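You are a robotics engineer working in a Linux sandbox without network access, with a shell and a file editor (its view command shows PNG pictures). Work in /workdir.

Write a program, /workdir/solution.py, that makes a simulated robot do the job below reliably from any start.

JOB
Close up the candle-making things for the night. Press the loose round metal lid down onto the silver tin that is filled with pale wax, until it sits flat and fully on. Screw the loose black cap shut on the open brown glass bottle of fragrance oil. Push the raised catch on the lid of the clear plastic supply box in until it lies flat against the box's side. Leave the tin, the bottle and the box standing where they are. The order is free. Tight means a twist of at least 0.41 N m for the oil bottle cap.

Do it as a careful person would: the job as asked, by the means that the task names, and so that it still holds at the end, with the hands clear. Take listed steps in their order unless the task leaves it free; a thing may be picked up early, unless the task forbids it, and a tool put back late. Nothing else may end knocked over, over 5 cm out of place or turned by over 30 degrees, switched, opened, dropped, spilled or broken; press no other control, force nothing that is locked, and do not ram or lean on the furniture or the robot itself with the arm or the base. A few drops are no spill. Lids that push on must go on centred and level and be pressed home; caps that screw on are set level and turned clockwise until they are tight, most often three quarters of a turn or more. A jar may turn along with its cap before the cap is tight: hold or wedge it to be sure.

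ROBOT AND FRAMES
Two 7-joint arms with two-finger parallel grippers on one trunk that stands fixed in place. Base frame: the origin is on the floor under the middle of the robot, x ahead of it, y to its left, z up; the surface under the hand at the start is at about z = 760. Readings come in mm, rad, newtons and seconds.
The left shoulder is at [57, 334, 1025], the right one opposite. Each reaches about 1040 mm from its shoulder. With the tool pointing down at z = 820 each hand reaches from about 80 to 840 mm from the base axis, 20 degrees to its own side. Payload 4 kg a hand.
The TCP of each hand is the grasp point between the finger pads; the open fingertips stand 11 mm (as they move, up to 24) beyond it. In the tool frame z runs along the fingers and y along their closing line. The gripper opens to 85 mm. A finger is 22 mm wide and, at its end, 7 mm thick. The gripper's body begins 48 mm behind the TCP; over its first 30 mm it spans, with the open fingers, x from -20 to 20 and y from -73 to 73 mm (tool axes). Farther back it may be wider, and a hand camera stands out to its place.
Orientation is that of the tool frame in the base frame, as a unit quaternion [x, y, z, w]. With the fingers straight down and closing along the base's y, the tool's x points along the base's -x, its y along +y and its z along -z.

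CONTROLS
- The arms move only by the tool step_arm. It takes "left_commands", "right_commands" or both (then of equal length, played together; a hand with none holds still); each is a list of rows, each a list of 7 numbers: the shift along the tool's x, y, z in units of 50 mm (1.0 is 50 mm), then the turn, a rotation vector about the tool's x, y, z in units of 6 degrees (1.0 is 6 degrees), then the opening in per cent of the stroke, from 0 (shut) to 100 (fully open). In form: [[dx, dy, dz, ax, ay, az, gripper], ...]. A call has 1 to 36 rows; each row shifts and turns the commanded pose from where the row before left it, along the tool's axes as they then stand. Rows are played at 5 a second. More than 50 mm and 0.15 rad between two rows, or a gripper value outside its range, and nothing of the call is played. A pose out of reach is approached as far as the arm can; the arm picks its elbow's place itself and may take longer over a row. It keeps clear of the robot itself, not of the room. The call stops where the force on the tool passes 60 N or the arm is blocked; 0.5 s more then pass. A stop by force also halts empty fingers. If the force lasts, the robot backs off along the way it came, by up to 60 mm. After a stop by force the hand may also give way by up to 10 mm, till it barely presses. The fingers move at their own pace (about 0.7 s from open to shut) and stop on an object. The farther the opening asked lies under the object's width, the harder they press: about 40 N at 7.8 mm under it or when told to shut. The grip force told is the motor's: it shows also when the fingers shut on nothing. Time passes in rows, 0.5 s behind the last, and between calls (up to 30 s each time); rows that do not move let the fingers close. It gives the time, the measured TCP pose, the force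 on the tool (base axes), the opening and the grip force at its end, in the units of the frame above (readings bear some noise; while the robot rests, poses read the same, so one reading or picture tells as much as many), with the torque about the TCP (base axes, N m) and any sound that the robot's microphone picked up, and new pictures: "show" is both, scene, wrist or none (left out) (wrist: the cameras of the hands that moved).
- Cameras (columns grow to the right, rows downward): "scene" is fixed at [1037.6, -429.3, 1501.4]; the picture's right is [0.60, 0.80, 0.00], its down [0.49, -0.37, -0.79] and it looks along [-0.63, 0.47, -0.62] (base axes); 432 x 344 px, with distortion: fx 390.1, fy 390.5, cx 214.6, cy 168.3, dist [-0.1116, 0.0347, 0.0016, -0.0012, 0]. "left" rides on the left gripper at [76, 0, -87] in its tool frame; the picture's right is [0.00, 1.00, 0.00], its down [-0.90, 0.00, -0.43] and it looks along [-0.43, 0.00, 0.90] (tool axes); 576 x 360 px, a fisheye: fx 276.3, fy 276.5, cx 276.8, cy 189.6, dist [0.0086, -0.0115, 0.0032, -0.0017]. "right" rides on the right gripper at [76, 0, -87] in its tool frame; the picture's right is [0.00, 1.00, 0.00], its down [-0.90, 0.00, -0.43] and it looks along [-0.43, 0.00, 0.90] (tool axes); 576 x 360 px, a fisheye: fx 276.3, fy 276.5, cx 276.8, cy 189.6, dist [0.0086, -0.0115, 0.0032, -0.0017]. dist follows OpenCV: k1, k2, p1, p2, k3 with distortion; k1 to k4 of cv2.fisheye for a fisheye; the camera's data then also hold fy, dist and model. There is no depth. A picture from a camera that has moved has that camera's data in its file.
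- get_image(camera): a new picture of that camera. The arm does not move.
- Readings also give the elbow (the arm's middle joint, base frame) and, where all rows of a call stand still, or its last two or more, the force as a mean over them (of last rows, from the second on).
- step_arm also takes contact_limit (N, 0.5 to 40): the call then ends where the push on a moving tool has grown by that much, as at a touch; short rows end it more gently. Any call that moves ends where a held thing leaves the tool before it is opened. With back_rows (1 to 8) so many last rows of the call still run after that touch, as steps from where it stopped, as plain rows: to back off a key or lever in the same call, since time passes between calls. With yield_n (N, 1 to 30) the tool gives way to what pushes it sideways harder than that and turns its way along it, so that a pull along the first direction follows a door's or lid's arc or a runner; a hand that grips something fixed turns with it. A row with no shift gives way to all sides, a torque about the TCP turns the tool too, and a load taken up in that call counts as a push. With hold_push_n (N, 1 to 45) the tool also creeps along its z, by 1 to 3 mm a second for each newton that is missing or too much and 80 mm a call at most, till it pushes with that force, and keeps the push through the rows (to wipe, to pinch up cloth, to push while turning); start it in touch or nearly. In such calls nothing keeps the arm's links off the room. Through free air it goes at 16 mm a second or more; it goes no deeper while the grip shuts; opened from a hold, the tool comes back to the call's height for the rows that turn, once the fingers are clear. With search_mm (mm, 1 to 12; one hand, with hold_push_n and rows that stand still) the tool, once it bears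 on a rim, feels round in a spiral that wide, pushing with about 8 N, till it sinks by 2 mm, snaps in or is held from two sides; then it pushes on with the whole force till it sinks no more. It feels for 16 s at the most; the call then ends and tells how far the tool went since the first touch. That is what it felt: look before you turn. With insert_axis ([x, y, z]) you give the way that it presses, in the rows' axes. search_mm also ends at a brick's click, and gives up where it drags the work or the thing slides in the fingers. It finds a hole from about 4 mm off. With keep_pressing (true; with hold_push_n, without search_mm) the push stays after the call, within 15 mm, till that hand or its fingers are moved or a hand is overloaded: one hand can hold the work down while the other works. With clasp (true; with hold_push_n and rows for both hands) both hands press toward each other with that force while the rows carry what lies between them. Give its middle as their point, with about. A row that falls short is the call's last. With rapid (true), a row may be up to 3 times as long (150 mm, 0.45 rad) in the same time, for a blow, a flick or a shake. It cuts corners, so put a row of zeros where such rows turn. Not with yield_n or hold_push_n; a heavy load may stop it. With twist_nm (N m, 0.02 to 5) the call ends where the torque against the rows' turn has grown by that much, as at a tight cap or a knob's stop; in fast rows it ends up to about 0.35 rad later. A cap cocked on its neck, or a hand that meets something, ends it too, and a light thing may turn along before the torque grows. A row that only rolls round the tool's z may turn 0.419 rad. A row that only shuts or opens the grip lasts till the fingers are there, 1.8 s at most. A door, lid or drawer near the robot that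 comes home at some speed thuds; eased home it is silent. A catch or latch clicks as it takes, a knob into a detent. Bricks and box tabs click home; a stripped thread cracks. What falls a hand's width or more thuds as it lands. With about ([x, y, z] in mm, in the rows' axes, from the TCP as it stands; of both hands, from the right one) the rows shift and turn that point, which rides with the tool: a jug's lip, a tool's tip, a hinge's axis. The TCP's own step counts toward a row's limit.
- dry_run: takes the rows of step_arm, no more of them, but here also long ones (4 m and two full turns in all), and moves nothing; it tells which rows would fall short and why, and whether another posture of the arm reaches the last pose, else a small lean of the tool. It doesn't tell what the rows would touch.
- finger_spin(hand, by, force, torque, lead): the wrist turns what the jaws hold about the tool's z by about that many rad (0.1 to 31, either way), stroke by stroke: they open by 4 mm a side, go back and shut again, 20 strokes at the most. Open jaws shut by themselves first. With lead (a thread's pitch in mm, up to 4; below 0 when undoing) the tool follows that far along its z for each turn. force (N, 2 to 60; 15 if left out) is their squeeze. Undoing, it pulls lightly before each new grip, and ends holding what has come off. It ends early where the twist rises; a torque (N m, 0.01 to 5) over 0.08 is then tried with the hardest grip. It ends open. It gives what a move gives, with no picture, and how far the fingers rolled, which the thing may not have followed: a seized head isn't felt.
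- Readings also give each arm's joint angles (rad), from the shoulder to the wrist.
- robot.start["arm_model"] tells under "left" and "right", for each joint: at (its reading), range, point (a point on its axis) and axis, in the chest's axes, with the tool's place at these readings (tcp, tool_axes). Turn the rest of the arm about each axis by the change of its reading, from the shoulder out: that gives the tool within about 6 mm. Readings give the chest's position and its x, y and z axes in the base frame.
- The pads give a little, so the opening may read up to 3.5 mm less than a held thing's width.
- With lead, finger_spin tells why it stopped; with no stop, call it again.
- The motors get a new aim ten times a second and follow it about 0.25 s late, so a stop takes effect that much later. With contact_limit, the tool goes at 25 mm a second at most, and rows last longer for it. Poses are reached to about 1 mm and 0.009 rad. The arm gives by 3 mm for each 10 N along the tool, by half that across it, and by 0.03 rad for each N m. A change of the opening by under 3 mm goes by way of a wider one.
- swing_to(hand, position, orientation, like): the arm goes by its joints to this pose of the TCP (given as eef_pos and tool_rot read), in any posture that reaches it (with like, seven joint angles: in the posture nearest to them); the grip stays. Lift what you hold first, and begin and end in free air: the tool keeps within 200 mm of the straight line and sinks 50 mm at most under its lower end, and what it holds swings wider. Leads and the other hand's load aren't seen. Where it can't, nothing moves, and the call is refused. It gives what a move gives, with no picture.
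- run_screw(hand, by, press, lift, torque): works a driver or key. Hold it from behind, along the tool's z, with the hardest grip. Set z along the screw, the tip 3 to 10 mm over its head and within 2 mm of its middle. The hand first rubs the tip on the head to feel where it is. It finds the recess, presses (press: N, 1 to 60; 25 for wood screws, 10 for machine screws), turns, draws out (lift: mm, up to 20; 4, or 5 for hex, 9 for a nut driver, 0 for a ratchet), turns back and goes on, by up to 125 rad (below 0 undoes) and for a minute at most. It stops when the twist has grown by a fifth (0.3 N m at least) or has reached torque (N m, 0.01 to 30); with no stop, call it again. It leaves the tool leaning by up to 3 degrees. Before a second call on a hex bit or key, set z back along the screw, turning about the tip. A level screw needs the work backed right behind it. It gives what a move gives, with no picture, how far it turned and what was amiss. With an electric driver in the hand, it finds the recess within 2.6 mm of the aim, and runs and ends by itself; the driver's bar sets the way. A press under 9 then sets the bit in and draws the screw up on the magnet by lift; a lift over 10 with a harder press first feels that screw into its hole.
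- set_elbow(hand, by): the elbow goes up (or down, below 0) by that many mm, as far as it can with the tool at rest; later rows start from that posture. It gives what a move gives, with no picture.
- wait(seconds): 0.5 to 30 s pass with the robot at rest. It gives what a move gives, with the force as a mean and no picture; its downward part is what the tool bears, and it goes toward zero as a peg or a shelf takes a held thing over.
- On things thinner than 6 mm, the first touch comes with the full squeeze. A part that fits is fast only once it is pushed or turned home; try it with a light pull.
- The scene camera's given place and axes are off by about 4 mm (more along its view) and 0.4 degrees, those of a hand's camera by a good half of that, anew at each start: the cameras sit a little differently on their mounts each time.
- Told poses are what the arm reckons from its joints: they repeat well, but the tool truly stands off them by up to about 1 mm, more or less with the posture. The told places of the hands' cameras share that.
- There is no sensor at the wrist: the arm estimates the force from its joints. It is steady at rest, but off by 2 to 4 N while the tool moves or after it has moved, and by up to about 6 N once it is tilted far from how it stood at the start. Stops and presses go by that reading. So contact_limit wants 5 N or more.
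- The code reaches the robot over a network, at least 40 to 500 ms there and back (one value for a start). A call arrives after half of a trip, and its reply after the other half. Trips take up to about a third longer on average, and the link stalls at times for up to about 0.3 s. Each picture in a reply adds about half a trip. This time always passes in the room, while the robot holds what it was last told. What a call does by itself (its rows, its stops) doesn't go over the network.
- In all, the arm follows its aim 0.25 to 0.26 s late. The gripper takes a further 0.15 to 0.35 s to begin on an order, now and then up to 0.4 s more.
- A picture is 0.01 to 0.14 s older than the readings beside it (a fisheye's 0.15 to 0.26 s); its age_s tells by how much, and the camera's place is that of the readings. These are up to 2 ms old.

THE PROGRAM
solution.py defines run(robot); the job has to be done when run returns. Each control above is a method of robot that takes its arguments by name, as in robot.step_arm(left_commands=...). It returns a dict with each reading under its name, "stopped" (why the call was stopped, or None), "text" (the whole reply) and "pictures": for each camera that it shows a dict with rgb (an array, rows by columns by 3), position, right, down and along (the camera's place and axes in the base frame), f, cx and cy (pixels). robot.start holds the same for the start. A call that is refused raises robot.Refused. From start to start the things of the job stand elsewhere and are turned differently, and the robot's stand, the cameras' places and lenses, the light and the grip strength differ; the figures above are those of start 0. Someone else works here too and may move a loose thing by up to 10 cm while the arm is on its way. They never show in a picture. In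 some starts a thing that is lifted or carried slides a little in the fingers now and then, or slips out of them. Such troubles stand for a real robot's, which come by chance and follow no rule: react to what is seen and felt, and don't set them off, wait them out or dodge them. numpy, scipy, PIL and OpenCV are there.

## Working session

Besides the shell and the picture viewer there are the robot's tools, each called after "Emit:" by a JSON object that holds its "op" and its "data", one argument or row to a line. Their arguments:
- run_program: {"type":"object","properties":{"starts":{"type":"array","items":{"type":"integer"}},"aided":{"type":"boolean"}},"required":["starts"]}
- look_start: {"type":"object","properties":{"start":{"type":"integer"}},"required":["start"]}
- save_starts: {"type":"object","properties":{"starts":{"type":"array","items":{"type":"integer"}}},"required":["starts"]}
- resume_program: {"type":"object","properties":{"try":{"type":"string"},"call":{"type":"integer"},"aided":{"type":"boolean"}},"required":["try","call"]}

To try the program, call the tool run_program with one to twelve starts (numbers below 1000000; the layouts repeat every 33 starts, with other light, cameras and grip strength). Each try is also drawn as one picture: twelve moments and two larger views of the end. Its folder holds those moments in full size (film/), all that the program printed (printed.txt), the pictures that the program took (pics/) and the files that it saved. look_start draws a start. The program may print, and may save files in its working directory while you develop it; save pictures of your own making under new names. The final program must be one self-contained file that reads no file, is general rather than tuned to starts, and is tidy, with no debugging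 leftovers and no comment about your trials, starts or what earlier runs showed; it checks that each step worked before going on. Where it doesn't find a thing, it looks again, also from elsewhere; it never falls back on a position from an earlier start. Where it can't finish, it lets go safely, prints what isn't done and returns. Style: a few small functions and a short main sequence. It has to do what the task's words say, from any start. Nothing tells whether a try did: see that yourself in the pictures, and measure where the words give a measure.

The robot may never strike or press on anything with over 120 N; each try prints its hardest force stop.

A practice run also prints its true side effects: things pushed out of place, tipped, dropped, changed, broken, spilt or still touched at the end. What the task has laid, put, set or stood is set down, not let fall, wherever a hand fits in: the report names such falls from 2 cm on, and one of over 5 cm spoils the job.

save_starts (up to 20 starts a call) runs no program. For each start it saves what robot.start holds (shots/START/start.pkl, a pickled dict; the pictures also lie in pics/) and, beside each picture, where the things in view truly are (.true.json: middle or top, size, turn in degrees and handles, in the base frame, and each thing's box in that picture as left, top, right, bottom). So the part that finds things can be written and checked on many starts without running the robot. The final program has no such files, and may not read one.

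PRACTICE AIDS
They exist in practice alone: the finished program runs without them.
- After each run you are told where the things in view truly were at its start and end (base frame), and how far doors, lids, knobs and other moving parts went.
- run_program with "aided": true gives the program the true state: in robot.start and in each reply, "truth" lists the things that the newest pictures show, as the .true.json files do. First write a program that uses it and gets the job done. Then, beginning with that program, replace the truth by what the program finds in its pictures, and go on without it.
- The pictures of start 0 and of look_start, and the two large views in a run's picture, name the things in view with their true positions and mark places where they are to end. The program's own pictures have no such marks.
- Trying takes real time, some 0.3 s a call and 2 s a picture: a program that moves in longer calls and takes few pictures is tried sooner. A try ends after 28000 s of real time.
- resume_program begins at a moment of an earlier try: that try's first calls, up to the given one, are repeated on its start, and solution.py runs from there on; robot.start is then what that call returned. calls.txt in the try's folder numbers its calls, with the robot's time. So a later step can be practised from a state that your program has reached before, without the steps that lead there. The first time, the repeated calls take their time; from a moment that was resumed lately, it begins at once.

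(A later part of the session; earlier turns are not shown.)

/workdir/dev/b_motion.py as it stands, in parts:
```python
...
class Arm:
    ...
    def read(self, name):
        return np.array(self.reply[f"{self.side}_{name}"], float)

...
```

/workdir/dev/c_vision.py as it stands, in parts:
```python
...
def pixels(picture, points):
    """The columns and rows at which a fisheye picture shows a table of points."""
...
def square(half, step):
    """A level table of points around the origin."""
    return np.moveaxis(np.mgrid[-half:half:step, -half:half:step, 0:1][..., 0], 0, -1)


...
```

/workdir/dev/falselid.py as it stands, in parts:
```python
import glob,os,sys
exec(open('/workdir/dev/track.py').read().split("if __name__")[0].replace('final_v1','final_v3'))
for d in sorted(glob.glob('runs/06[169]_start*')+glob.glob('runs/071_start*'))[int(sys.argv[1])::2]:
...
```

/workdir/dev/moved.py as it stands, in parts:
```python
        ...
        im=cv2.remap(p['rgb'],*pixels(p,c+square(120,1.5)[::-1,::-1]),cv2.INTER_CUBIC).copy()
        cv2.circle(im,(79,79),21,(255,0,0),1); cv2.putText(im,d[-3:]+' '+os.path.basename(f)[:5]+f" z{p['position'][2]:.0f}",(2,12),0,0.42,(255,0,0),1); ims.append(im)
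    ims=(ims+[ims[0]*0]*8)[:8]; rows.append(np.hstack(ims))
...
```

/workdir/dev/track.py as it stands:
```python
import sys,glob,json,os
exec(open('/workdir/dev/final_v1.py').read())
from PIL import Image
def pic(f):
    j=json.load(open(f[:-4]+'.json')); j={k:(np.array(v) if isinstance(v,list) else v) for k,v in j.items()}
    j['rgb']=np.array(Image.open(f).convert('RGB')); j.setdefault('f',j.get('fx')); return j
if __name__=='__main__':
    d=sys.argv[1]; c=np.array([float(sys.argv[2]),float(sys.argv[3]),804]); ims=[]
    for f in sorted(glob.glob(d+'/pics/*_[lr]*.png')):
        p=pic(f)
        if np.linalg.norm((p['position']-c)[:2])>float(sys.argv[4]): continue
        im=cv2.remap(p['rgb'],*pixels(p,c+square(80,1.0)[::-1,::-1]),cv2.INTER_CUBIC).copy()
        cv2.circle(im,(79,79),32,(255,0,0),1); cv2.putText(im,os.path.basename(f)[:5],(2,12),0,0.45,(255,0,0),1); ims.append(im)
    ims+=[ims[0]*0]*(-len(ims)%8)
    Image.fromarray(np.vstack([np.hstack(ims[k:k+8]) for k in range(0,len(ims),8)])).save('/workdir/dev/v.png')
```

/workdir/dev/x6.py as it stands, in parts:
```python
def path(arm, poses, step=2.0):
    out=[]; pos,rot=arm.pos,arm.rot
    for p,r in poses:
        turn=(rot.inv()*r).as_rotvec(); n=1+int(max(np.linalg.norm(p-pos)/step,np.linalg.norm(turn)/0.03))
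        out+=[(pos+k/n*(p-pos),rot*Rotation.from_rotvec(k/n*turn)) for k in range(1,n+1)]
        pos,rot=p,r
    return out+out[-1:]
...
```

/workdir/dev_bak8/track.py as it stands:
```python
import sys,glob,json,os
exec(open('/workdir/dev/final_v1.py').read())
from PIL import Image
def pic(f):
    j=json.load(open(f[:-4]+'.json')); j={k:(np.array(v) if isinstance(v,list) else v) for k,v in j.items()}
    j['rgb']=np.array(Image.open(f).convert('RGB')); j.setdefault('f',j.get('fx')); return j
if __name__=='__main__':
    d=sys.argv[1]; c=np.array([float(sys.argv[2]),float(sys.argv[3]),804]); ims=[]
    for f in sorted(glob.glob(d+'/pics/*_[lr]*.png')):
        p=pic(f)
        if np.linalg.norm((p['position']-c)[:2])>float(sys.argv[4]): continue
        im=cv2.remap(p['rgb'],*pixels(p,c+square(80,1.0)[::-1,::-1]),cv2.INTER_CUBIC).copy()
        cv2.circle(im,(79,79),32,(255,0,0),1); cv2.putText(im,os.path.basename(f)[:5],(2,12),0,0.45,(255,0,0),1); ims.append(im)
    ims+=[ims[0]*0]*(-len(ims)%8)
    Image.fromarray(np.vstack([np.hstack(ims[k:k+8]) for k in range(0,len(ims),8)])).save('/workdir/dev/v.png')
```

Emit:
{"op": "run_program", "data": {
  "starts": [248,249,250,251,252,253,254,255,256,257,258,273]
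}}

```text
start 248: the program ran to its end; ended at 462 s after 291 calls; force stops 0; side effects: none; picture: runs/075_start248/film.png
truly, at the start (base frame, mm): lavender tin candle middle [776.0, 194.0, 782.0], turned 174.0 degrees; fragrance oil bottle middle [722.0, 57.0, 800.0], turned -97.0 degrees; supply box catch middle [648.0, -220.0, 813.0], turned to 80.0 degrees (shut 0.0, open 80.0); dye bottle middle [687.0, -200.0, 805.0], turned -178.0 degrees; dye bottle cap middle [687.0, -217.0, 805.0], turned -178.0 degrees; supply box lid middle [719.0, -220.0, 829.0], turned to -0.0 degrees (shut 0.0, open 115.0); dye bottle middle [688.0, -272.0, 805.0], turned -176.0 degrees; dye bottle middle [677.0, -216.0, 774.0], turned -178.0 degrees; dye bottle cap middle [689.0, -289.0, 805.0], turned -176.0 degrees; dye bottle cap middle [684.0, -172.0, 774.0], turned 172.0 degrees; dye bottle cap middle [677.0, -233.0, 774.0], turned -178.0 degrees; dye bottle middle [687.0, -155.0, 774.0], turned 172.0 degrees; dye bottle middle [729.0, -181.0, 805.0], turned 12.0 degrees; dye bottle middle [679.0, -277.0, 774.0], turned 3.0 degrees; dye bottle cap middle [732.0, -198.0, 805.0], turned 12.0 degrees; lift-out tray middle [720.0, -220.0, 804.0], turned -90.0 degrees
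truly, at the end (base frame, mm): lavender tin candle middle [785.0, 194.0, 782.0], turned 174.0 degrees; fragrance oil bottle middle [722.0, 57.0, 800.0], turned -96.0 degrees; supply box catch middle [658.0, -222.0, 804.0], turned to -0.0 degrees (shut 0.0, open 80.0); dye bottle cap middle [693.0, -290.0, 805.0], turned -176.0 degrees; dye bottle middle [692.0, -273.0, 805.0], turned -176.0 degrees; dye bottle cap middle [691.0, -218.0, 805.0], turned -177.0 degrees; dye bottle cap middle [684.0, -295.0, 774.0], turned 4.0 degrees; dye bottle middle [683.0, -278.0, 774.0], turned 4.0 degrees; supply box lid middle [723.0, -221.0, 829.0], turned to -0.0 degrees (shut 0.0, open 115.0); dye bottle middle [691.0, -201.0, 805.0], turned -177.0 degrees; dye bottle cap middle [681.0, -234.0, 774.0], turned -177.0 degrees; long tealight wick middle [726.0, -261.0, 810.0], turned -89.0 degrees; dye bottle middle [681.0, -217.0, 774.0], turned -177.0 degrees; dye bottle cap middle [712.0, -299.0, 774.0], turned 3.0 degrees; dye bottle middle [711.0, -282.0, 774.0], turned 3.0 degrees; lift-out tray middle [724.0, -221.0, 804.0], turned -89.0 degrees
truly, parts that move: supply box catch turns from 0 (shut) to 80 (open) degrees: 80 at the start, -0 to 80 on the way, -0 at the end; supply box lid turns from 0 (shut) to 115 (open) degrees: -0 at the start, -0 to -0 on the way, -0 at the end
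Done with pressing the lid on the tin: all round it stands -0.1 to 0.2 mm over its seat
Done with screwing the cap on the bottle: it resists with 0.71 N m
Done with pushing in the box's catch: it lies flat

start 249: the program ran to its end; ended at 449 s after 286 calls; force stops 0; side effects: none; picture: runs/075_start249/film.png
truly, at the start (base frame, mm): lavender tin candle middle [619.0, 248.0, 782.0], turned -110.0 degrees; fragrance oil bottle middle [607.0, 74.0, 800.0], turned 124.0 degrees; supply box catch middle [648.0, -270.0, 813.0], turned to 80.0 degrees (shut 0.0, open 80.0); long tealight wick middle [688.0, -198.0, 810.0], turned -90.0 degrees; dye bottle middle [687.0, -249.0, 805.0], turned -178.0 degrees; dye bottle cap middle [687.0, -267.0, 805.0], turned -178.0 degrees; oil bottle cap middle [630.0, -20.0, 766.0], turned -90.0 degrees; tin lid middle [630.0, 150.0, 766.0], turned -90.0 degrees; supply box lid middle [719.0, -270.0, 829.0], turned to -0.0 degrees (shut 0.0, open 115.0); dye bottle middle [687.0, -205.0, 774.0], turned 172.0 degrees; dye bottle cap middle [684.0, -222.0, 774.0], turned 172.0 degrees; dye bottle middle [677.0, -265.0, 774.0], turned -178.0 degrees; dye bottle middle [688.0, -321.0, 805.0], turned -176.0 degrees; dye bottle middle [729.0, -231.0, 805.0], turned 12.0 degrees; dye bottle cap middle [689.0, -339.0, 805.0], turned -176.0 degrees; dye bottle cap middle [732.0, -248.0, 805.0], turned 12.0 degrees
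truly, at the end (base frame, mm): lavender tin candle middle [623.0, 248.0, 782.0], turned -112.0 degrees; fragrance oil bottle middle [606.0, 75.0, 800.0], turned 125.0 degrees; supply box catch middle [658.0, -272.0, 804.0], turned to -0.0 degrees (shut 0.0, open 80.0); tin lid middle [623.0, 248.0, 800.0], turned -21.0 degrees; dye bottle middle [692.0, -322.0, 805.0], turned -175.0 degrees; dye bottle cap middle [694.0, -339.0, 805.0], turned -175.0 degrees; dye bottle cap middle [691.0, -267.0, 805.0], turned -177.0 degrees; dye bottle middle [690.0, -250.0, 805.0], turned -177.0 degrees; supply box lid middle [723.0, -270.0, 829.0], turned to -0.0 degrees (shut 0.0, open 115.0); dye bottle middle [684.0, -327.0, 774.0], turned 4.0 degrees; dye bottle cap middle [682.0, -284.0, 774.0], turned -177.0 degrees; dye bottle cap middle [685.0, -345.0, 774.0], turned 4.0 degrees; dye bottle middle [681.0, -266.0, 774.0], turned -177.0 degrees; long tealight wick middle [690.0, -199.0, 810.0], turned -89.0 degrees; oil bottle cap middle [606.0, 75.0, 837.0], turned -89.0 degrees; long tealight wick middle [727.0, -310.0, 810.0], turned -89.0 degrees
truly, parts that move: supply box catch turns from 0 (shut) to 80 (open) degrees: 80 at the start, -0 to 80 on the way, -0 at the end; supply box lid turns from 0 (shut) to 115 (open) degrees: -0 at the start, -0 to -0 on the way, -0 at the end
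Done with pressing the lid on the tin: all round it stands 0.2 to 0.3 mm over its seat
Done with screwing the cap on the bottle: it resists with 0.66 N m
Done with pushing in the box's catch: it lies flat

start 250: the program ran to its end; ended at 1143 s after 747 calls; force stops 0; side effects: none; picture: runs/075_start250/film.png
truly, at the start (base frame, mm): lavender tin candle middle [790.0, 66.0, 782.0], turned -4.0 degrees; fragrance oil bottle middle [760.0, -89.0, 800.0], turned -17.0 degrees; supply box catch middle [698.0, -270.0, 813.0], turned to 80.0 degrees (shut 0.0, open 80.0); dye bottle cap middle [739.0, -339.0, 805.0], turned -176.0 degrees; dye bottle middle [738.0, -321.0, 805.0], turned -176.0 degrees; dye bottle cap middle [737.0, -267.0, 805.0], turned -178.0 degrees; dye bottle cap middle [730.0, -344.0, 774.0], turned 3.0 degrees; supply box lid middle [769.0, -270.0, 829.0], turned to -0.0 degrees (shut 0.0, open 115.0); dye bottle middle [729.0, -326.0, 774.0], turned 3.0 degrees; dye bottle middle [737.0, -249.0, 805.0], turned -178.0 degrees; dye bottle cap middle [727.0, -283.0, 774.0], turned -178.0 degrees; dye bottle middle [727.0, -265.0, 774.0], turned -178.0 degrees; long tealight wick middle [772.0, -310.0, 810.0], turned -90.0 degrees; dye bottle cap middle [757.0, -348.0, 774.0], turned 2.0 degrees; dye bottle middle [757.0, -330.0, 774.0], turned 2.0 degrees; lift-out tray middle [770.0, -270.0, 804.0], turned -90.0 degrees
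truly, at the end (base frame, mm): lavender tin candle middle [775.0, 19.0, 782.0], turned 2.0 degrees; fragrance oil bottle middle [762.0, -89.0, 800.0], turned -15.0 degrees; supply box catch middle [709.0, -271.0, 804.0], turned to -0.0 degrees (shut 0.0, open 80.0); dye bottle middle [743.0, -322.0, 805.0], turned -175.0 degrees; dye bottle cap middle [744.0, -339.0, 805.0], turned -175.0 degrees; dye bottle cap middle [742.0, -267.0, 805.0], turned -177.0 degrees; dye bottle middle [741.0, -250.0, 805.0], turned -177.0 degrees; supply box lid middle [774.0, -270.0, 829.0], turned to -0.0 degrees (shut 0.0, open 115.0); dye bottle middle [734.0, -327.0, 774.0], turned 4.0 degrees; dye bottle cap middle [735.0, -344.0, 774.0], turned 4.0 degrees; dye bottle middle [731.0, -266.0, 774.0], turned -177.0 degrees; long tealight wick middle [741.0, -199.0, 810.0], turned -89.0 degrees; long tealight wick middle [777.0, -310.0, 810.0], turned -89.0 degrees; dye bottle cap middle [738.0, -223.0, 774.0], turned 173.0 degrees; lift-out tray middle [775.0, -270.0, 804.0], turned -89.0 degrees; dye bottle middle [762.0, -331.0, 774.0], turned 3.0 degrees
truly, parts that move: supply box catch turns from 0 (shut) to 80 (open) degrees: 80 at the start, -0 to 80 on the way, -0 at the end; supply box lid turns from 0 (shut) to 115 (open) degrees: -0 at the start, -0 to -0 on the way, -0 at the end
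Trouble with pressing the lid on the tin: the lid lay tilted at the tin
Done with screwing the cap on the bottle: it resists with 0.59 N m
Done with pushing in the box's catch: it lies flat
Trouble with pressing the lid on the tin: the lid lay tilted at the tin
Trouble with pressing the lid on the tin: the lid lay tilted at the tin
Trouble with pressing the lid on the tin: the lid lay tilted at the tin
Trouble with pressing the lid on the tin: the lid lay tilted at the tin
Done with pressing the lid on the tin: all round it stands -0.9 to -0.7 mm over its seat

start 251: the program ran to its end; ended at 482 s after 319 calls; force stops 0; side effects: none; picture: runs/075_start251/film.png
truly, at the start (base frame, mm): lavender tin candle middle [716.0, 150.0, 782.0], turned -167.0 degrees; fragrance oil bottle middle [627.0, -65.0, 800.0], turned -10.0 degrees; supply box catch middle [698.0, -170.0, 813.0], turned to 80.0 degrees (shut 0.0, open 80.0); dye bottle middle [738.0, -222.0, 805.0], turned -176.0 degrees; dye bottle cap middle [739.0, -239.0, 805.0], turned -176.0 degrees; tin lid middle [680.0, 250.0, 766.0], turned -90.0 degrees; dye bottle cap middle [737.0, -167.0, 805.0], turned -178.0 degrees; dye bottle middle [737.0, -150.0, 805.0], turned -178.0 degrees; supply box lid middle [769.0, -170.0, 829.0], turned to -0.0 degrees (shut 0.0, open 115.0); dye bottle middle [729.0, -227.0, 774.0], turned 3.0 degrees; dye bottle cap middle [730.0, -244.0, 774.0], turned 3.0 degrees; dye bottle cap middle [727.0, -183.0, 774.0], turned -178.0 degrees; dye bottle middle [727.0, -166.0, 774.0], turned -178.0 degrees; long tealight wick middle [738.0, -98.0, 810.0], turned -90.0 degrees; long tealight wick middle [772.0, -210.0, 810.0], turned -90.0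 degrees; oil bottle cap middle [680.0, 80.0, 766.0], turned -90.0 degrees
truly, at the end (base frame, mm): lavender tin candle middle [673.0, 173.0, 782.0], turned -165.0 degrees; fragrance oil bottle middle [627.0, -65.0, 800.0], turned -23.0 degrees; supply box catch middle [707.0, -172.0, 804.0], turned to -0.0 degrees (shut 0.0, open 80.0); tin lid middle [673.0, 173.0, 800.0], turned -45.0 degrees; oil bottle cap middle [627.0, -65.0, 837.0], turned -115.0 degrees; dye bottle cap middle [742.0, -240.0, 805.0], turned -176.0 degrees; dye bottle middle [741.0, -223.0, 805.0], turned -176.0 degrees; dye bottle cap middle [734.0, -245.0, 774.0], turned 3.0 degrees; dye bottle middle [733.0, -228.0, 774.0], turned 3.0 degrees; dye bottle cap middle [741.0, -168.0, 805.0], turned -178.0 degrees; dye bottle cap middle [731.0, -184.0, 774.0], turned -178.0 degrees; supply box lid middle [772.0, -172.0, 829.0], turned to -0.0 degrees (shut 0.0, open 115.0); dye bottle middle [740.0, -151.0, 805.0], turned -178.0 degrees; dye bottle cap middle [761.0, -249.0, 774.0], turned 2.0 degrees; long tealight wick middle [775.0, -211.0, 810.0], turned -90.0 degrees; dye bottle middle [760.0, -232.0, 774.0], turned 2.0 degrees
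truly, parts that move: supply box catch turns from 0 (shut) to 80 (open) degrees: 80 at the start, -0 to 80 on the way, -0 at the end; supply box lid turns from 0 (shut) to 115 (open) degrees: -0 at the start, -0 to -0 on the way, -0 at the end
Done with pressing the lid on the tin: all round it stands -0.3 to -0.1 mm over its seat
Done with screwing the cap on the bottle: it resists with 0.62 N m
Trouble with clearing the right hand: it found no way there; nothing moved
Done with pushing in the box's catch: it lies flat

start 252: the program ran to its end; ended at 441 s after 287 calls; force stops 0; side effects: none; picture: runs/075_start252/film.png
truly, at the start (base frame, mm): lavender tin candle middle [715.0, 297.0, 782.0], turned -98.0 degrees; fragrance oil bottle middle [758.0, 95.0, 800.0], turned -133.0 degrees; supply box catch middle [648.0, -220.0, 813.0], turned to 80.0 degrees (shut 0.0, open 80.0); dye bottle middle [687.0, -200.0, 805.0], turned -178.0 degrees; dye bottle cap middle [687.0, -217.0, 805.0], turned -178.0 degrees; long tealight wick middle [688.0, -148.0, 810.0], turned -90.0 degrees; supply box lid middle [719.0, -220.0, 829.0], turned to -0.0 degrees (shut 0.0, open 115.0); dye bottle middle [688.0, -272.0, 805.0], turned -176.0 degrees; dye bottle cap middle [689.0, -289.0, 805.0], turned -176.0 degrees; dye bottle middle [677.0, -216.0, 774.0], turned -178.0 degrees; dye bottle cap middle [684.0, -172.0, 774.0], turned 172.0 degrees; dye bottle middle [729.0, -181.0, 805.0], turned 12.0 degrees; dye bottle middle [687.0, -155.0, 774.0], turned 172.0 degrees; dye bottle cap middle [732.0, -198.0, 805.0], turned 12.0 degrees; lift-out tray middle [720.0, -220.0, 804.0], turned -90.0 degrees; dye bottle middle [679.0,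 -277.0, 774.0], turned 3.0 degrees
truly, at the end (base frame, mm): lavender tin candle middle [721.0, 296.0, 782.0], turned -99.0 degrees; fragrance oil bottle middle [757.0, 97.0, 800.0], turned -132.0 degrees; supply box catch middle [658.0, -222.0, 804.0], turned to -0.0 degrees (shut 0.0, open 80.0); dye bottle cap middle [694.0, -289.0, 805.0], turned -175.0 degrees; dye bottle middle [692.0, -272.0, 805.0], turned -175.0 degrees; dye bottle cap middle [691.0, -217.0, 805.0], turned -176.0 degrees; dye bottle cap middle [685.0, -295.0, 774.0], turned 5.0 degrees; dye bottle middle [684.0, -278.0, 774.0], turned 5.0 degrees; supply box lid middle [723.0, -220.0, 829.0], turned to -0.0 degrees (shut 0.0, open 115.0); tin lid middle [721.0, 296.0, 800.0], turned -68.0 degrees; dye bottle middle [690.0, -200.0, 805.0], turned -176.0 degrees; dye bottle cap middle [688.0, -233.0, 774.0], turned -176.0 degrees; long tealight wick middle [727.0, -260.0, 810.0], turned -88.0 degrees; dye bottle cap middle [713.0, -298.0, 774.0], turned 4.0 degrees; dye bottle middle [687.0, -216.0, 774.0], turned -176.0 degrees; dye bottle middle [712.0, -281.0, 774.0], turned 4.0 degrees
truly, parts that move: supply box catch turns from 0 (shut) to 80 (open) degrees: 80 at the start, -0 to 80 on the way, -0 at the end; supply box lid turns from 0 (shut) to 115 (open) degrees: -0 at the start, -0 to -0 on the way, -0 at the end
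Done with pressing the lid on the tin: all round it stands -0.1 to 0.1 mm over its seat
Done with screwing the cap on the bottle: it resists with 0.68 N m
Done with pushing in the box's catch: it lies flat

start 253: the program ran to its end; ended at 814 s after 483 calls; force stops 0; side effects: none; picture: runs/075_start253/film.png
truly, at the start (base frame, mm): lavender tin candle middle [765.0, 165.0, 782.0], turned 130.0 degrees; fragrance oil bottle middle [573.0, -85.0, 800.0], turned 68.0 degrees; supply box catch middle [648.0, -170.0, 813.0], turned to 80.0 degrees (shut 0.0, open 80.0); dye bottle cap middle [687.0, -167.0, 805.0], turned -178.0 degrees; dye bottle middle [687.0, -150.0, 805.0], turned -178.0 degrees; dye bottle middle [688.0, -222.0, 805.0], turned -176.0 degrees; supply box lid middle [719.0, -170.0, 829.0], turned to -0.0 degrees (shut 0.0, open 115.0); dye bottle cap middle [689.0, -239.0, 805.0], turned -176.0 degrees; long tealight wick middle [688.0, -98.0, 810.0], turned -90.0 degrees; dye bottle middle [677.0, -166.0, 774.0], turned -178.0 degrees; dye bottle cap middle [677.0, -183.0, 774.0], turned -178.0 degrees; dye bottle middle [679.0, -227.0, 774.0], turned 3.0 degrees; long tealight wick middle [722.0, -210.0, 810.0], turned -90.0 degrees; dye bottle cap middle [684.0, -122.0, 774.0], turned 172.0 degrees; lift-out tray middle [720.0, -170.0, 804.0], turned -90.0 degrees; dye bottle cap middle [680.0, -244.0, 774.0], turned 3.0 degrees
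truly, at the end (base frame, mm): lavender tin candle middle [768.0, 261.0, 782.0], turned 124.0 degrees; fragrance oil bottle middle [572.0, -84.0, 800.0], turned 58.0 degrees; supply box catch middle [657.0, -172.0, 804.0], turned to -0.0 degrees (shut 0.0, open 80.0); oil bottle cap middle [572.0, -84.0, 837.0], turned -23.0 degrees; dye bottle cap middle [692.0, -240.0, 805.0], turned -176.0 degrees; dye bottle middle [691.0, -223.0, 805.0], turned -176.0 degrees; dye bottle cap middle [684.0, -245.0, 774.0], turned 3.0 degrees; dye bottle middle [683.0, -228.0, 774.0], turned 3.0 degrees; dye bottle cap middle [690.0, -168.0, 805.0], turned -178.0 degrees; supply box lid middle [722.0, -171.0, 829.0], turned to -0.0 degrees (shut 0.0, open 115.0); dye bottle cap middle [711.0, -249.0, 774.0], turned 2.0 degrees; long tealight wick middle [725.0, -211.0, 810.0], turned -90.0 degrees; dye bottle cap middle [680.0, -184.0, 774.0], turned -178.0 degrees; dye bottle middle [690.0, -151.0, 805.0], turned -178.0 degrees; dye bottle middle [710.0, -232.0, 774.0], turned 2.0 degrees; dye bottle middle [680.0, -167.0, 774.0], turned -178.0 degrees
truly, parts that move: supply box catch turns from 0 (shut) to 80 (open) degrees: 80 at the start, -0 to 80 on the way, -0 at the end; supply box lid turns from 0 (shut) to 115 (open) degrees: -0 at the start, -0 to -0 on the way, -0 at the end
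Trouble with pressing the lid on the tin: the tin lid has slipped in the fingers
Trouble with screwing the cap on the bottle: the right hand was stopped: stopped in row 6 (right hand): the held thing left the tool; the commanded pose is now the measured one
Done with pushing in the box's catch: it lies flat
Done with pressing the lid on the tin: all round it stands -0.2 to -0.0 mm over its seat
Trouble with screwing the cap on the bottle: the cap seemed to be upside down and has been turned over
Done with screwing the cap on the bottle: it resists with 0.63 N m

start 254: the program ran to its end; ended at 510 s after 296 calls; force stops 0; side effects: none; picture: runs/075_start254/film.png
truly, at the start (base frame, mm): lavender tin candle middle [719.0, 301.0, 782.0], turned -178.0 degrees; fragrance oil bottle middle [735.0, 138.0, 800.0], turned -4.0 degrees; supply box catch middle [648.0, -170.0, 813.0], turned to 80.0 degrees (shut 0.0, open 80.0); tin lid middle [630.0, 250.0, 766.0], turned -90.0 degrees; dye bottle middle [687.0, -150.0, 805.0], turned -178.0 degrees; dye bottle cap middle [687.0, -167.0, 805.0], turned -178.0 degrees; dye bottle middle [688.0, -222.0, 805.0], turned -176.0 degrees; supply box lid middle [719.0, -170.0, 829.0], turned to -0.0 degrees (shut 0.0, open 115.0); long tealight wick middle [688.0, -98.0, 810.0], turned -90.0 degrees; dye bottle cap middle [689.0, -239.0, 805.0], turned -176.0 degrees; dye bottle middle [677.0, -166.0, 774.0], turned -178.0 degrees; dye bottle cap middle [677.0, -183.0, 774.0], turned -178.0 degrees; dye bottle middle [679.0, -227.0, 774.0], turned 3.0 degrees; dye bottle cap middle [684.0, -122.0, 774.0], turned 172.0 degrees; dye bottle cap middle [680.0, -244.0, 774.0], turned 3.0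 degrees; dye bottle middle [687.0, -105.0, 774.0], turned 172.0 degrees
truly, at the end (base frame, mm): lavender tin candle middle [725.0, 300.0, 782.0], turned -177.0 degrees; fragrance oil bottle middle [734.0, 136.0, 800.0], turned -24.0 degrees; supply box catch middle [657.0, -172.0, 804.0], turned to -0.0 degrees (shut 0.0, open 80.0); dye bottle cap middle [693.0, -240.0, 805.0], turned -175.0 degrees; dye bottle middle [692.0, -223.0, 805.0], turned -175.0 degrees; tin lid middle [725.0, 300.0, 800.0], turned -88.0 degrees; dye bottle cap middle [685.0, -245.0, 774.0], turned 4.0 degrees; dye bottle middle [683.0, -228.0, 774.0], turned 4.0 degrees; dye bottle cap middle [690.0, -168.0, 805.0], turned -177.0 degrees; supply box lid middle [723.0, -170.0, 829.0], turned to -0.0 degrees (shut 0.0, open 115.0); dye bottle cap middle [712.0, -249.0, 774.0], turned 3.0 degrees; dye bottle cap middle [681.0, -184.0, 774.0], turned -177.0 degrees; long tealight wick middle [726.0, -210.0, 810.0], turned -89.0 degrees; dye bottle middle [689.0, -151.0, 805.0], turned -177.0 degrees; dye bottle middle [711.0, -231.0, 774.0], turned 3.0 degrees; dye bottle middle [680.0, -167.0, 774.0], turned -177.0 degrees
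truly, parts that move: supply box catch turns from 0 (shut) to 80 (open) degrees: 80 at the start, -0 to 80 on the way, -0 at the end; supply box lid turns from 0 (shut) to 115 (open) degrees: -0 at the start, -0 to -0 on the way, -0 at the end
Done with pressing the lid on the tin: all round it stands -0.1 to 0.1 mm over its seat
Done with screwing the cap on the bottle: it resists with 0.58 N m
Done with pushing in the box's catch: it lies flat

start 255: the program ran to its end; ended at 516 s after 291 calls; force stops 0; side effects: none; picture: runs/075_start255/film.png
truly, at the start (base frame, mm): lavender tin candle middle [773.0, 334.0, 782.0], turned 115.0 degrees; fragrance oil bottle middle [682.0, 25.0, 800.0], turned 85.0 degrees; supply box catch middle [648.0, -170.0, 813.0], turned to 80.0 degrees (shut 0.0, open 80.0); dye bottle middle [688.0, -222.0, 805.0], turned -176.0 degrees; dye bottle cap middle [689.0, -239.0, 805.0], turned -176.0 degrees; dye bottle cap middle [687.0, -167.0, 805.0], turned -178.0 degrees; dye bottle middle [687.0, -150.0, 805.0], turned -178.0 degrees; supply box lid middle [719.0, -170.0, 829.0], turned to -0.0 degrees (shut 0.0, open 115.0); dye bottle cap middle [677.0, -183.0, 774.0], turned -178.0 degrees; dye bottle middle [679.0, -227.0, 774.0], turned 3.0 degrees; dye bottle middle [677.0, -166.0, 774.0], turned -178.0 degrees; dye bottle cap middle [680.0, -244.0, 774.0], turned 3.0 degrees; long tealight wick middle [688.0, -98.0, 810.0], turned -90.0 degrees; long tealight wick middle [722.0, -210.0, 810.0], turned -90.0 degrees; lift-out tray middle [720.0, -170.0, 804.0], turned -90.0 degrees; dye bottle cap middle [684.0, -122.0, 774.0], turned 172.0 degrees
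truly, at the end (base frame, mm): lavender tin candle middle [781.0, 333.0, 782.0], turned 115.0 degrees; fragrance oil bottle middle [681.0, 25.0, 800.0], turned 85.0 degrees; supply box catch middle [658.0, -172.0, 804.0], turned to -0.0 degrees (shut 0.0, open 80.0); dye bottle cap middle [694.0, -240.0, 805.0], turned -175.0 degrees; dye bottle middle [692.0, -223.0, 805.0], turned -175.0 degrees; dye bottle cap middle [685.0, -245.0, 774.0], turned 4.0 degrees; dye bottle middle [684.0, -228.0, 774.0], turned 4.0 degrees; dye bottle cap middle [691.0, -168.0, 805.0], turned -177.0 degrees; supply box lid middle [723.0, -171.0, 829.0], turned to -0.0 degrees (shut 0.0, open 115.0); dye bottle cap middle [712.0, -249.0, 774.0], turned 3.0 degrees; long tealight wick middle [727.0, -211.0, 810.0], turned -89.0 degrees; dye bottle cap middle [681.0, -184.0, 774.0], turned -177.0 degrees; dye bottle middle [691.0, -151.0, 805.0], turned -177.0 degrees; dye bottle middle [681.0, -167.0, 774.0], turned -177.0 degrees; long tealight wick middle [755.0, -232.0, 810.0], turned -89.0 degrees; lift-out tray middle [724.0, -171.0, 804.0], turned -89.0 degrees
truly, parts that move: supply box catch turns from 0 (shut) to 80 (open) degrees: 80 at the start, -0 to 80 on the way, -0 at the end; supply box lid turns from 0 (shut) to 115 (open) degrees: -0 at the start, -0 to -0 on the way, -0 at the end
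Done with pressing the lid on the tin: all round it stands -0.4 to -0.1 mm over its seat
Done with screwing the cap on the bottle: it resists with 0.61 N m
Done with pushing in the box's catch: it lies flat

start 256: the program ran to its end; ended at 473 s after 317 calls; force stops 0; side effects: none; picture: runs/075_start256/film.png
truly, at the start (base frame, mm): lavender tin candle middle [730.0, 218.0, 782.0], turned -44.0 degrees; fragrance oil bottle middle [601.0, 117.0, 800.0], turned -102.0 degrees; supply box catch middle [648.0, -220.0, 813.0], turned to 80.0 degrees (shut 0.0, open 80.0); long tealight wick middle [688.0, -148.0, 810.0], turned -90.0 degrees; dye bottle middle [687.0, -199.0, 805.0], turned -178.0 degrees; dye bottle cap middle [687.0, -217.0, 805.0], turned -178.0 degrees; supply box lid middle [719.0, -220.0, 829.0], turned to -0.0 degrees (shut 0.0, open 115.0); dye bottle cap middle [684.0, -172.0, 774.0], turned 172.0 degrees; dye bottle middle [687.0, -155.0, 774.0], turned 172.0 degrees; dye bottle middle [677.0, -215.0, 774.0], turned -178.0 degrees; dye bottle middle [688.0, -271.0, 805.0], turned -176.0 degrees; oil bottle cap middle [630.0, 30.0, 766.0], turned -90.0 degrees; dye bottle middle [729.0, -181.0, 805.0], turned 12.0 degrees; dye bottle cap middle [689.0, -289.0, 805.0], turned -176.0 degrees; dye bottle cap middle [732.0, -198.0, 805.0], turned 12.0 degrees; lift-out tray middle [720.0, -220.0, 804.0], turned -90.0 degrees
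truly, at the end (base frame, mm): lavender tin candle middle [743.0, 273.0, 782.0], turned -41.0 degrees; fragrance oil bottle middle [599.0, 118.0, 800.0], turned -122.0 degrees; supply box catch middle [657.0, -221.0, 804.0], turned to -0.0 degrees (shut 0.0, open 80.0); oil bottle cap middle [599.0, 118.0, 837.0], turned -109.0 degrees; dye bottle cap middle [692.0, -290.0, 805.0], turned -176.0 degrees; dye bottle middle [691.0, -272.0, 805.0], turned -176.0 degrees; dye bottle cap middle [690.0, -218.0, 805.0], turned -177.0 degrees; dye bottle cap middle [684.0, -295.0, 774.0], turned 4.0 degrees; dye bottle middle [683.0, -277.0, 774.0], turned 4.0 degrees; supply box lid middle [722.0, -221.0, 829.0], turned to -0.0 degrees (shut 0.0, open 115.0); dye bottle middle [690.0, -200.0, 805.0], turned -177.0 degrees; dye bottle cap middle [681.0, -234.0, 774.0], turned -177.0 degrees; long tealight wick middle [726.0, -261.0, 810.0], turned -89.0 degrees; dye bottle middle [680.0, -217.0, 774.0], turned -177.0 degrees; dye bottle cap middle [711.0, -298.0, 774.0], turned 3.0 degrees; dye bottle middle [711.0, -281.0, 774.0], turned 3.0 degrees
truly, parts that move: supply box catch turns from 0 (shut) to 80 (open) degrees: 80 at the start, -0 to 80 on the way, -0 at the end; supply box lid turns from 0 (shut) to 115 (open) degrees: -0 at the start, -0 to -0 on the way, -0 at the end
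Done with pressing the lid on the tin: all round it stands -1.6 to -1.5 mm over its seat
Done with screwing the cap on the bottle: it resists with 0.62 N m
Done with pushing in the box's catch: it lies flat

start 257: the program ran to its end; ended at 534 s after 298 calls; force stops 0; side effects: none; picture: runs/075_start257/film.png
truly, at the start (base frame, mm): lavender tin candle middle [776.0, 337.0, 782.0], turned -60.0 degrees; fragrance oil bottle middle [692.0, -21.0, 800.0], turned -30.0 degrees; supply box catch middle [648.0, -170.0, 813.0], turned to 80.0 degrees (shut 0.0, open 80.0); tin lid middle [630.0, 250.0, 766.0], turned -90.0 degrees; dye bottle middle [688.0, -222.0, 805.0], turned -176.0 degrees; dye bottle cap middle [689.0, -239.0, 805.0], turned -176.0 degrees; dye bottle cap middle [687.0, -167.0, 805.0], turned -178.0 degrees; supply box lid middle [719.0, -170.0, 829.0], turned to -0.0 degrees (shut 0.0, open 115.0); dye bottle middle [687.0, -150.0, 805.0], turned -178.0 degrees; dye bottle middle [679.0, -227.0, 774.0], turned 3.0 degrees; dye bottle cap middle [677.0, -183.0, 774.0], turned -178.0 degrees; dye bottle cap middle [680.0, -244.0, 774.0], turned 3.0 degrees; oil bottle cap middle [630.0, 80.0, 766.0], turned -90.0 degrees; dye bottle middle [677.0, -166.0, 774.0], turned -178.0 degrees; long tealight wick middle [688.0, -98.0, 810.0], turned -90.0 degrees; long tealight wick middle [722.0, -210.0, 810.0], turned -90.0 degrees
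truly, at the end (base frame, mm): lavender tin candle middle [782.0, 334.0, 782.0], turned -60.0 degrees; fragrance oil bottle middle [692.0, -18.0, 800.0], turned -50.0 degrees; supply box catch middle [658.0, -173.0, 804.0], turned to -0.0 degrees (shut 0.0, open 80.0); dye bottle cap middle [696.0, -240.0, 805.0], turned -174.0 degrees; dye bottle middle [694.0, -223.0, 805.0], turned -174.0 degrees; dye bottle cap middle [687.0, -245.0, 774.0], turned 5.0 degrees; dye bottle middle [685.0, -228.0, 774.0], turned 5.0 degrees; dye bottle cap middle [691.0, -168.0, 805.0], turned -176.0 degrees; supply box lid middle [723.0, -170.0, 829.0], turned to -0.0 degrees (shut 0.0, open 115.0); dye bottle cap middle [682.0, -184.0, 774.0], turned -176.0 degrees; dye bottle middle [690.0, -151.0, 805.0], turned -176.0 degrees; dye bottle cap middle [715.0, -248.0, 774.0], turned 4.0 degrees; long tealight wick middle [727.0, -210.0, 810.0], turned -88.0 degrees; dye bottle middle [681.0, -167.0, 774.0], turned -176.0 degrees; lift-out tray middle [724.0, -170.0, 804.0], turned -88.0 degrees; long tealight wick middle [756.0, -231.0, 810.0], turned -88.0 degrees
truly, parts that move: supply box catch turns from 0 (shut) to 80 (open) degrees: 80 at the start, -0 to 80 on the way, -0 at the end; supply box lid turns from 0 (shut) to 115 (open) degrees: -0 at the start, -0 to -0 on the way, -0 at the end
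Done with pressing the lid on the tin: all round it stands -0.3 to 0.0 mm over its seat
Done with screwing the cap on the bottle: it resists with 0.70 N m
Done with pushing in the box's catch: it lies flat

start 258: the program ran to its end; ended at 455 s after 292 calls; force stops 0; side effects: none; picture: runs/075_start258/film.png
truly, at the start (base frame, mm): lavender tin candle middle [774.0, 306.0, 782.0], turned 167.0 degrees; fragrance oil bottle middle [745.0, 56.0, 800.0], turned -15.0 degrees; supply box catch middle [648.0, -220.0, 813.0], turned to 80.0 degrees (shut 0.0, open 80.0); dye bottle middle [687.0, -200.0, 805.0], turned -178.0 degrees; long tealight wick middle [688.0, -148.0, 810.0], turned -90.0 degrees; dye bottle cap middle [687.0, -217.0, 805.0], turned -178.0 degrees; supply box lid middle [719.0, -220.0, 829.0], turned to -0.0 degrees (shut 0.0, open 115.0); dye bottle middle [688.0, -272.0, 805.0], turned -176.0 degrees; dye bottle middle [677.0, -216.0, 774.0], turned -178.0 degrees; dye bottle cap middle [684.0, -172.0, 774.0], turned 172.0 degrees; dye bottle middle [687.0, -155.0, 774.0], turned 172.0 degrees; dye bottle cap middle [677.0, -233.0, 774.0], turned -178.0 degrees; dye bottle cap middle [689.0, -289.0, 805.0], turned -176.0 degrees; dye bottle middle [729.0, -181.0, 805.0], turned 12.0 degrees; dye bottle middle [679.0, -277.0, 774.0], turned 3.0 degrees; dye bottle cap middle [732.0, -198.0, 805.0], turned 12.0 degrees
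truly, at the end (base frame, mm): lavender tin candle middle [785.0, 303.0, 782.0], turned 167.0 degrees; fragrance oil bottle middle [743.0, 56.0, 800.0], turned -27.0 degrees; supply box catch middle [658.0, -222.0, 804.0], turned to -0.0 degrees (shut 0.0, open 80.0); dye bottle cap middle [694.0, -290.0, 805.0], turned -175.0 degrees; dye bottle middle [692.0, -272.0, 805.0], turned -175.0 degrees; dye bottle cap middle [691.0, -218.0, 805.0], turned -177.0 degrees; dye bottle cap middle [685.0, -295.0, 774.0], turned 4.0 degrees; dye bottle middle [684.0, -278.0, 774.0], turned 4.0 degrees; supply box lid middle [723.0, -220.0, 829.0], turned to -0.0 degrees (shut 0.0, open 115.0); dye bottle middle [690.0, -200.0, 805.0], turned -177.0 degrees; dye bottle cap middle [681.0, -234.0, 774.0], turned -177.0 degrees; long tealight wick middle [727.0, -260.0, 810.0], turned -89.0 degrees; dye bottle middle [680.0, -217.0, 774.0], turned -177.0 degrees; dye bottle cap middle [712.0, -298.0, 774.0], turned 3.0 degrees; dye bottle middle [711.0, -281.0, 774.0], turned 3.0 degrees; lift-out tray middle [724.0, -220.0, 804.0], turned -89.0 degrees
truly, parts that move: supply box catch turns from 0 (shut) to 80 (open) degrees: 80 at the start, -0 to 80 on the way, -0 at the end; supply box lid turns from 0 (shut) to 115 (open) degrees: -0 at the start, -0 to -0 on the way, -0 at the end
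Done with pressing the lid on the tin: all round it stands -0.6 to -0.2 mm over its seat
Done with screwing the cap on the bottle: it resists with 0.59 N m
Done with pushing in the box's catch: it lies flat

start 273: the program ran to its end; ended at 487 s after 323 calls; force stops 0; side effects: none; picture: runs/075_start273/film.png
truly, at the start (base frame, mm): lavender tin candle middle [795.0, 134.0, 782.0], turned -63.0 degrees; fragrance oil bottle middle [731.0, -13.0, 800.0], turned -53.0 degrees; supply box catch middle [698.0, -170.0, 813.0], turned to 80.0 degrees (shut 0.0, open 80.0); tin lid middle [680.0, 250.0, 766.0], turned -90.0 degrees; oil bottle cap middle [680.0, 80.0, 766.0], turned -90.0 degrees; dye bottle middle [738.0, -221.0, 805.0], turned -176.0 degrees; dye bottle cap middle [739.0, -239.0, 805.0], turned -176.0 degrees; dye bottle cap middle [737.0, -167.0, 805.0], turned -178.0 degrees; dye bottle middle [737.0, -149.0, 805.0], turned -178.0 degrees; supply box lid middle [769.0, -170.0, 829.0], turned to -0.0 degrees (shut 0.0, open 115.0); dye bottle middle [729.0, -226.0, 774.0], turned 3.0 degrees; dye bottle cap middle [727.0, -183.0, 774.0], turned -178.0 degrees
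truly, at the end (base frame, mm): lavender tin candle middle [777.0, 211.0, 782.0], turned -62.0 degrees; fragrance oil bottle middle [731.0, -12.0, 800.0], turned -52.0 degrees; supply box catch middle [708.0, -171.0, 804.0], turned to -0.0 degrees (shut 0.0, open 80.0); dye bottle cap middle [744.0, -239.0, 805.0], turned -175.0 degrees; dye bottle middle [743.0, -222.0, 805.0], turned -175.0 degrees; dye bottle cap middle [736.0, -245.0, 774.0], turned 4.0 degrees; dye bottle middle [735.0, -227.0, 774.0], turned 4.0 degrees; dye bottle cap middle [742.0, -167.0, 805.0], turned -177.0 degrees; dye bottle cap middle [732.0, -184.0, 774.0], turned -177.0 degrees; supply box lid middle [774.0, -170.0, 829.0], turned to -0.0 degrees (shut 0.0, open 115.0); dye bottle middle [741.0, -150.0, 805.0], turned -177.0 degrees; dye bottle cap middle [763.0, -248.0, 774.0], turned 3.0 degrees; tin lid middle [777.0, 211.0, 800.0], turned -91.0 degrees; long tealight wick middle [777.0, -210.0, 810.0], turned -89.0 degrees; dye bottle middle [762.0, -231.0, 774.0], turned 3.0 degrees; dye bottle middle [731.0, -166.0, 774.0], turned -177.0 degrees
truly, parts that move: supply box catch turns from 0 (shut) to 80 (open) degrees: 80 at the start, -0 to 80 on the way, -0 at the end; supply box lid turns from 0 (shut) to 115 (open) degrees: -0 at the start, -0 to -0 on the way, -0 at the end
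Done with pressing the lid on the tin: all round it stands -0.6 to -0.3 mm over its seat
Done with screwing the cap on the bottle: it resists with 0.63 N m
Done with pushing in the box's catch: it lies flat
```

```bash
cd /workdir; python3 - <<'EOF'
import glob,os
exec(open('/workdir/dev/track.py').read().split("if __name__")[0].replace('final_v1','final_v4'))
d='runs/075_start250'; c=np.array([785,45,804.]); ims=[]
fs=sorted(glob.glob(d+'/pics/*_[lr]*.png'))
for f in fs:
    p=pic(f)
    if np.linalg.norm((p['position']-c)[:2])>85 or os.path.basename(f).startswith('000') or p['position'][2]>1100: continue
    im=cv2.remap(p['rgb'],*pixels(p,c+square(80,1.0)[::-1,::-1]),cv2.INTER_CUBIC).copy()
    cv2.circle(im,(79-21,79-5),32,(255,0,0),1)
    cv2.putText(im,os.path.basename(f)[:5]+f" z{p['position'][2]:.0f}",(2,12),0,0.42,(255,0,0),1); ims.append(im)
ims=ims[:32]; ims+=[ims[0]*0]*(-len(ims)%8)
Image.fromarray(np.vstack([np.hstack(ims[k:k+8]) for k in range(0,len(ims),8)])).save('/workdir/dev/v.png')
EOF
grep -n -i "refus\|swing" runs/075_start251/calls.txt | tr '\n' ';'
```

```text
1:1 8.4 s swing_to;2:2 16.6 s swing_to;106:106 178.5 s swing_to;142:142 233.4 s swing_to;147:147 242.2 s swing_to;149:149 248.6 s swing_to;272:272 402.1 s swing_to;280:280 417.5 s swing_to;311:311 471.9 s swing_to;318:318 481.7 s swing_to;
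```

View /workdir/dev/v.png

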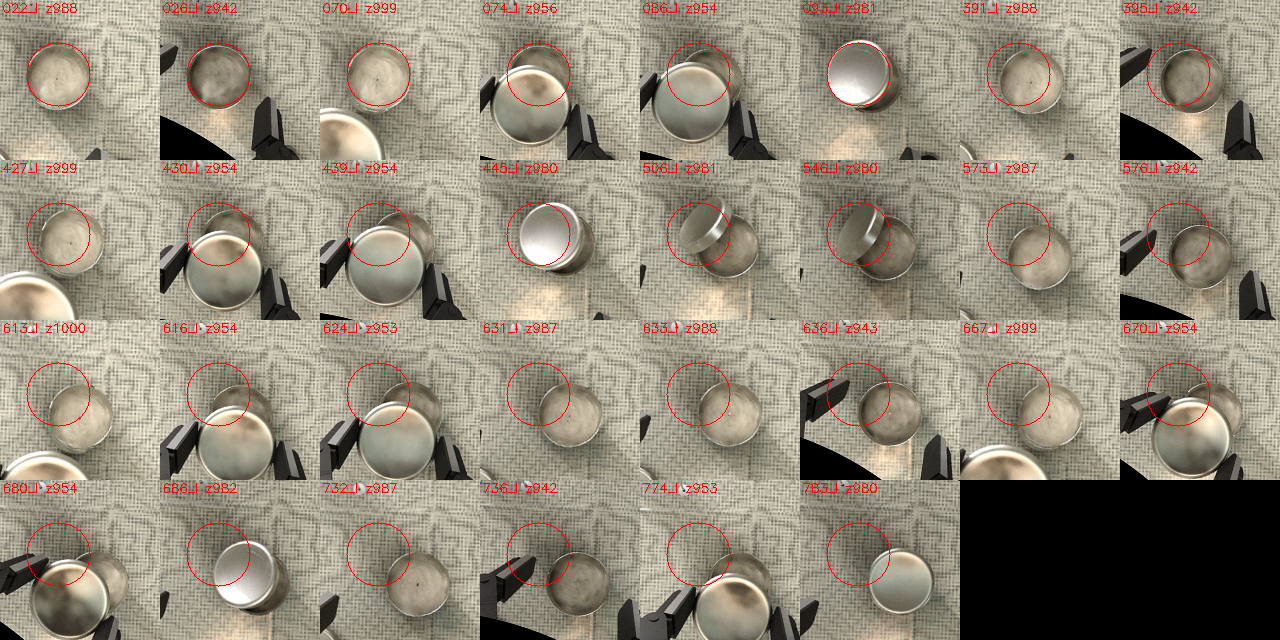

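```bash
cd /workdir; ls; ls dev; wc -l solution.py dev/*.py; diff solution.py dev/final_v4.py && echo same
```

```text
__pycache__
dev
dev_bak1
dev_bak2
dev_bak3
dev_bak4
dev_bak5
dev_bak6
dev_bak7
dev_bak8
pics
runs
shots
solution.py
start0
a_head.py
b_motion.py
bad0.pkl
bad1.pkl
build.sh
c_truth.py
c_vision.py
cal.pkl
d_tasks.py
data.py
dbg1.py
dbg2.py
e1.py
e10.py
e2.py
e3.py
e4.py
e5.py
e6.py
e7.py
e8.py
e9.py
falselid.py
falselid2.py
final_v1.py
final_v2.py
final_v3.py
final_v4.py
fl.sh
geo.py
h1.py
k1.py
lib.py
ll.sh
mc.py
mc2.py
mc3.py
mc4.py
mont.py
mont2.py
moved.py
mv.py
p2.py
p3.py
pk.py
plan_test.py
scene0.png
scene1.png
scene2.png
sets.py
show.py
sm.sh
t.py
t2.py
t3.py
track.py
tw.py
v.png
v1.py
v2.png
v2.py
v3.py
vt.py
wax.py
wr.png
x1.py
x10.py
x11.py
x12.py
x13.py
x14.py
x15.py
x16.py
x2.py
x3.py
x4.py
x5.py
x6.py
x7.py
x8.py
x9.py
x_common.py
z_debug.py
  1232 solution.py
    69 dev/a_head.py
   273 dev/b_motion.py
    30 dev/c_truth.py
   279 dev/c_vision.py
   657 dev/d_tasks.py
    18 dev/data.py
    14 dev/dbg1.py
    11 dev/dbg2.py
    21 dev/e1.py
     9 dev/e10.py
    33 dev/e2.py
    28 dev/e3.py
    29 dev/e4.py
    21 dev/e5.py
    17 dev/e6.py
    15 dev/e7.py
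    29 dev/e8.py
    14 dev/e9.py
    13 dev/falselid.py
    16 dev/falselid2.py
  1177 dev/final_v1.py
  1178 dev/final_v2.py
  1180 dev/final_v3.py
  1232 dev/final_v4.py
     6 dev/geo.py
    25 dev/h1.py
     9 dev/k1.py
    76 dev/lib.py
    29 dev/mc.py
    11 dev/mc2.py
    22 dev/mc3.py
    20 dev/mc4.py
    22 dev/mont.py
    10 dev/mont2.py
    12 dev/moved.py
    19 dev/mv.py
    16 dev/p2.py
    14 dev/p3.py
    21 dev/pk.py
    23 dev/plan_test.py
     9 dev/sets.py
    15 dev/show.py
     6 dev/t.py
    15 dev/t2.py
    25 dev/t3.py
    15 dev/track.py
    17 dev/tw.py
    33 dev/v1.py
    44 dev/v2.py
    35 dev/v3.py
     4 dev/vt.py
    31 dev/wax.py
     8 dev/x1.py
    14 dev/x10.py
    23 dev/x11.py
    16 dev/x12.py
     8 dev/x13.py
    26 dev/x14.py
    28 dev/x15.py
    14 dev/x16.py
    24 dev/x2.py
    14 dev/x3.py
    17 dev/x4.py
    17 dev/x5.py
    26 dev/x6.py
    19 dev/x7.py
    15 dev/x8.py
    14 dev/x9.py
     9 dev/x_common.py
    59 dev/z_debug.py
  8530 total
same
```

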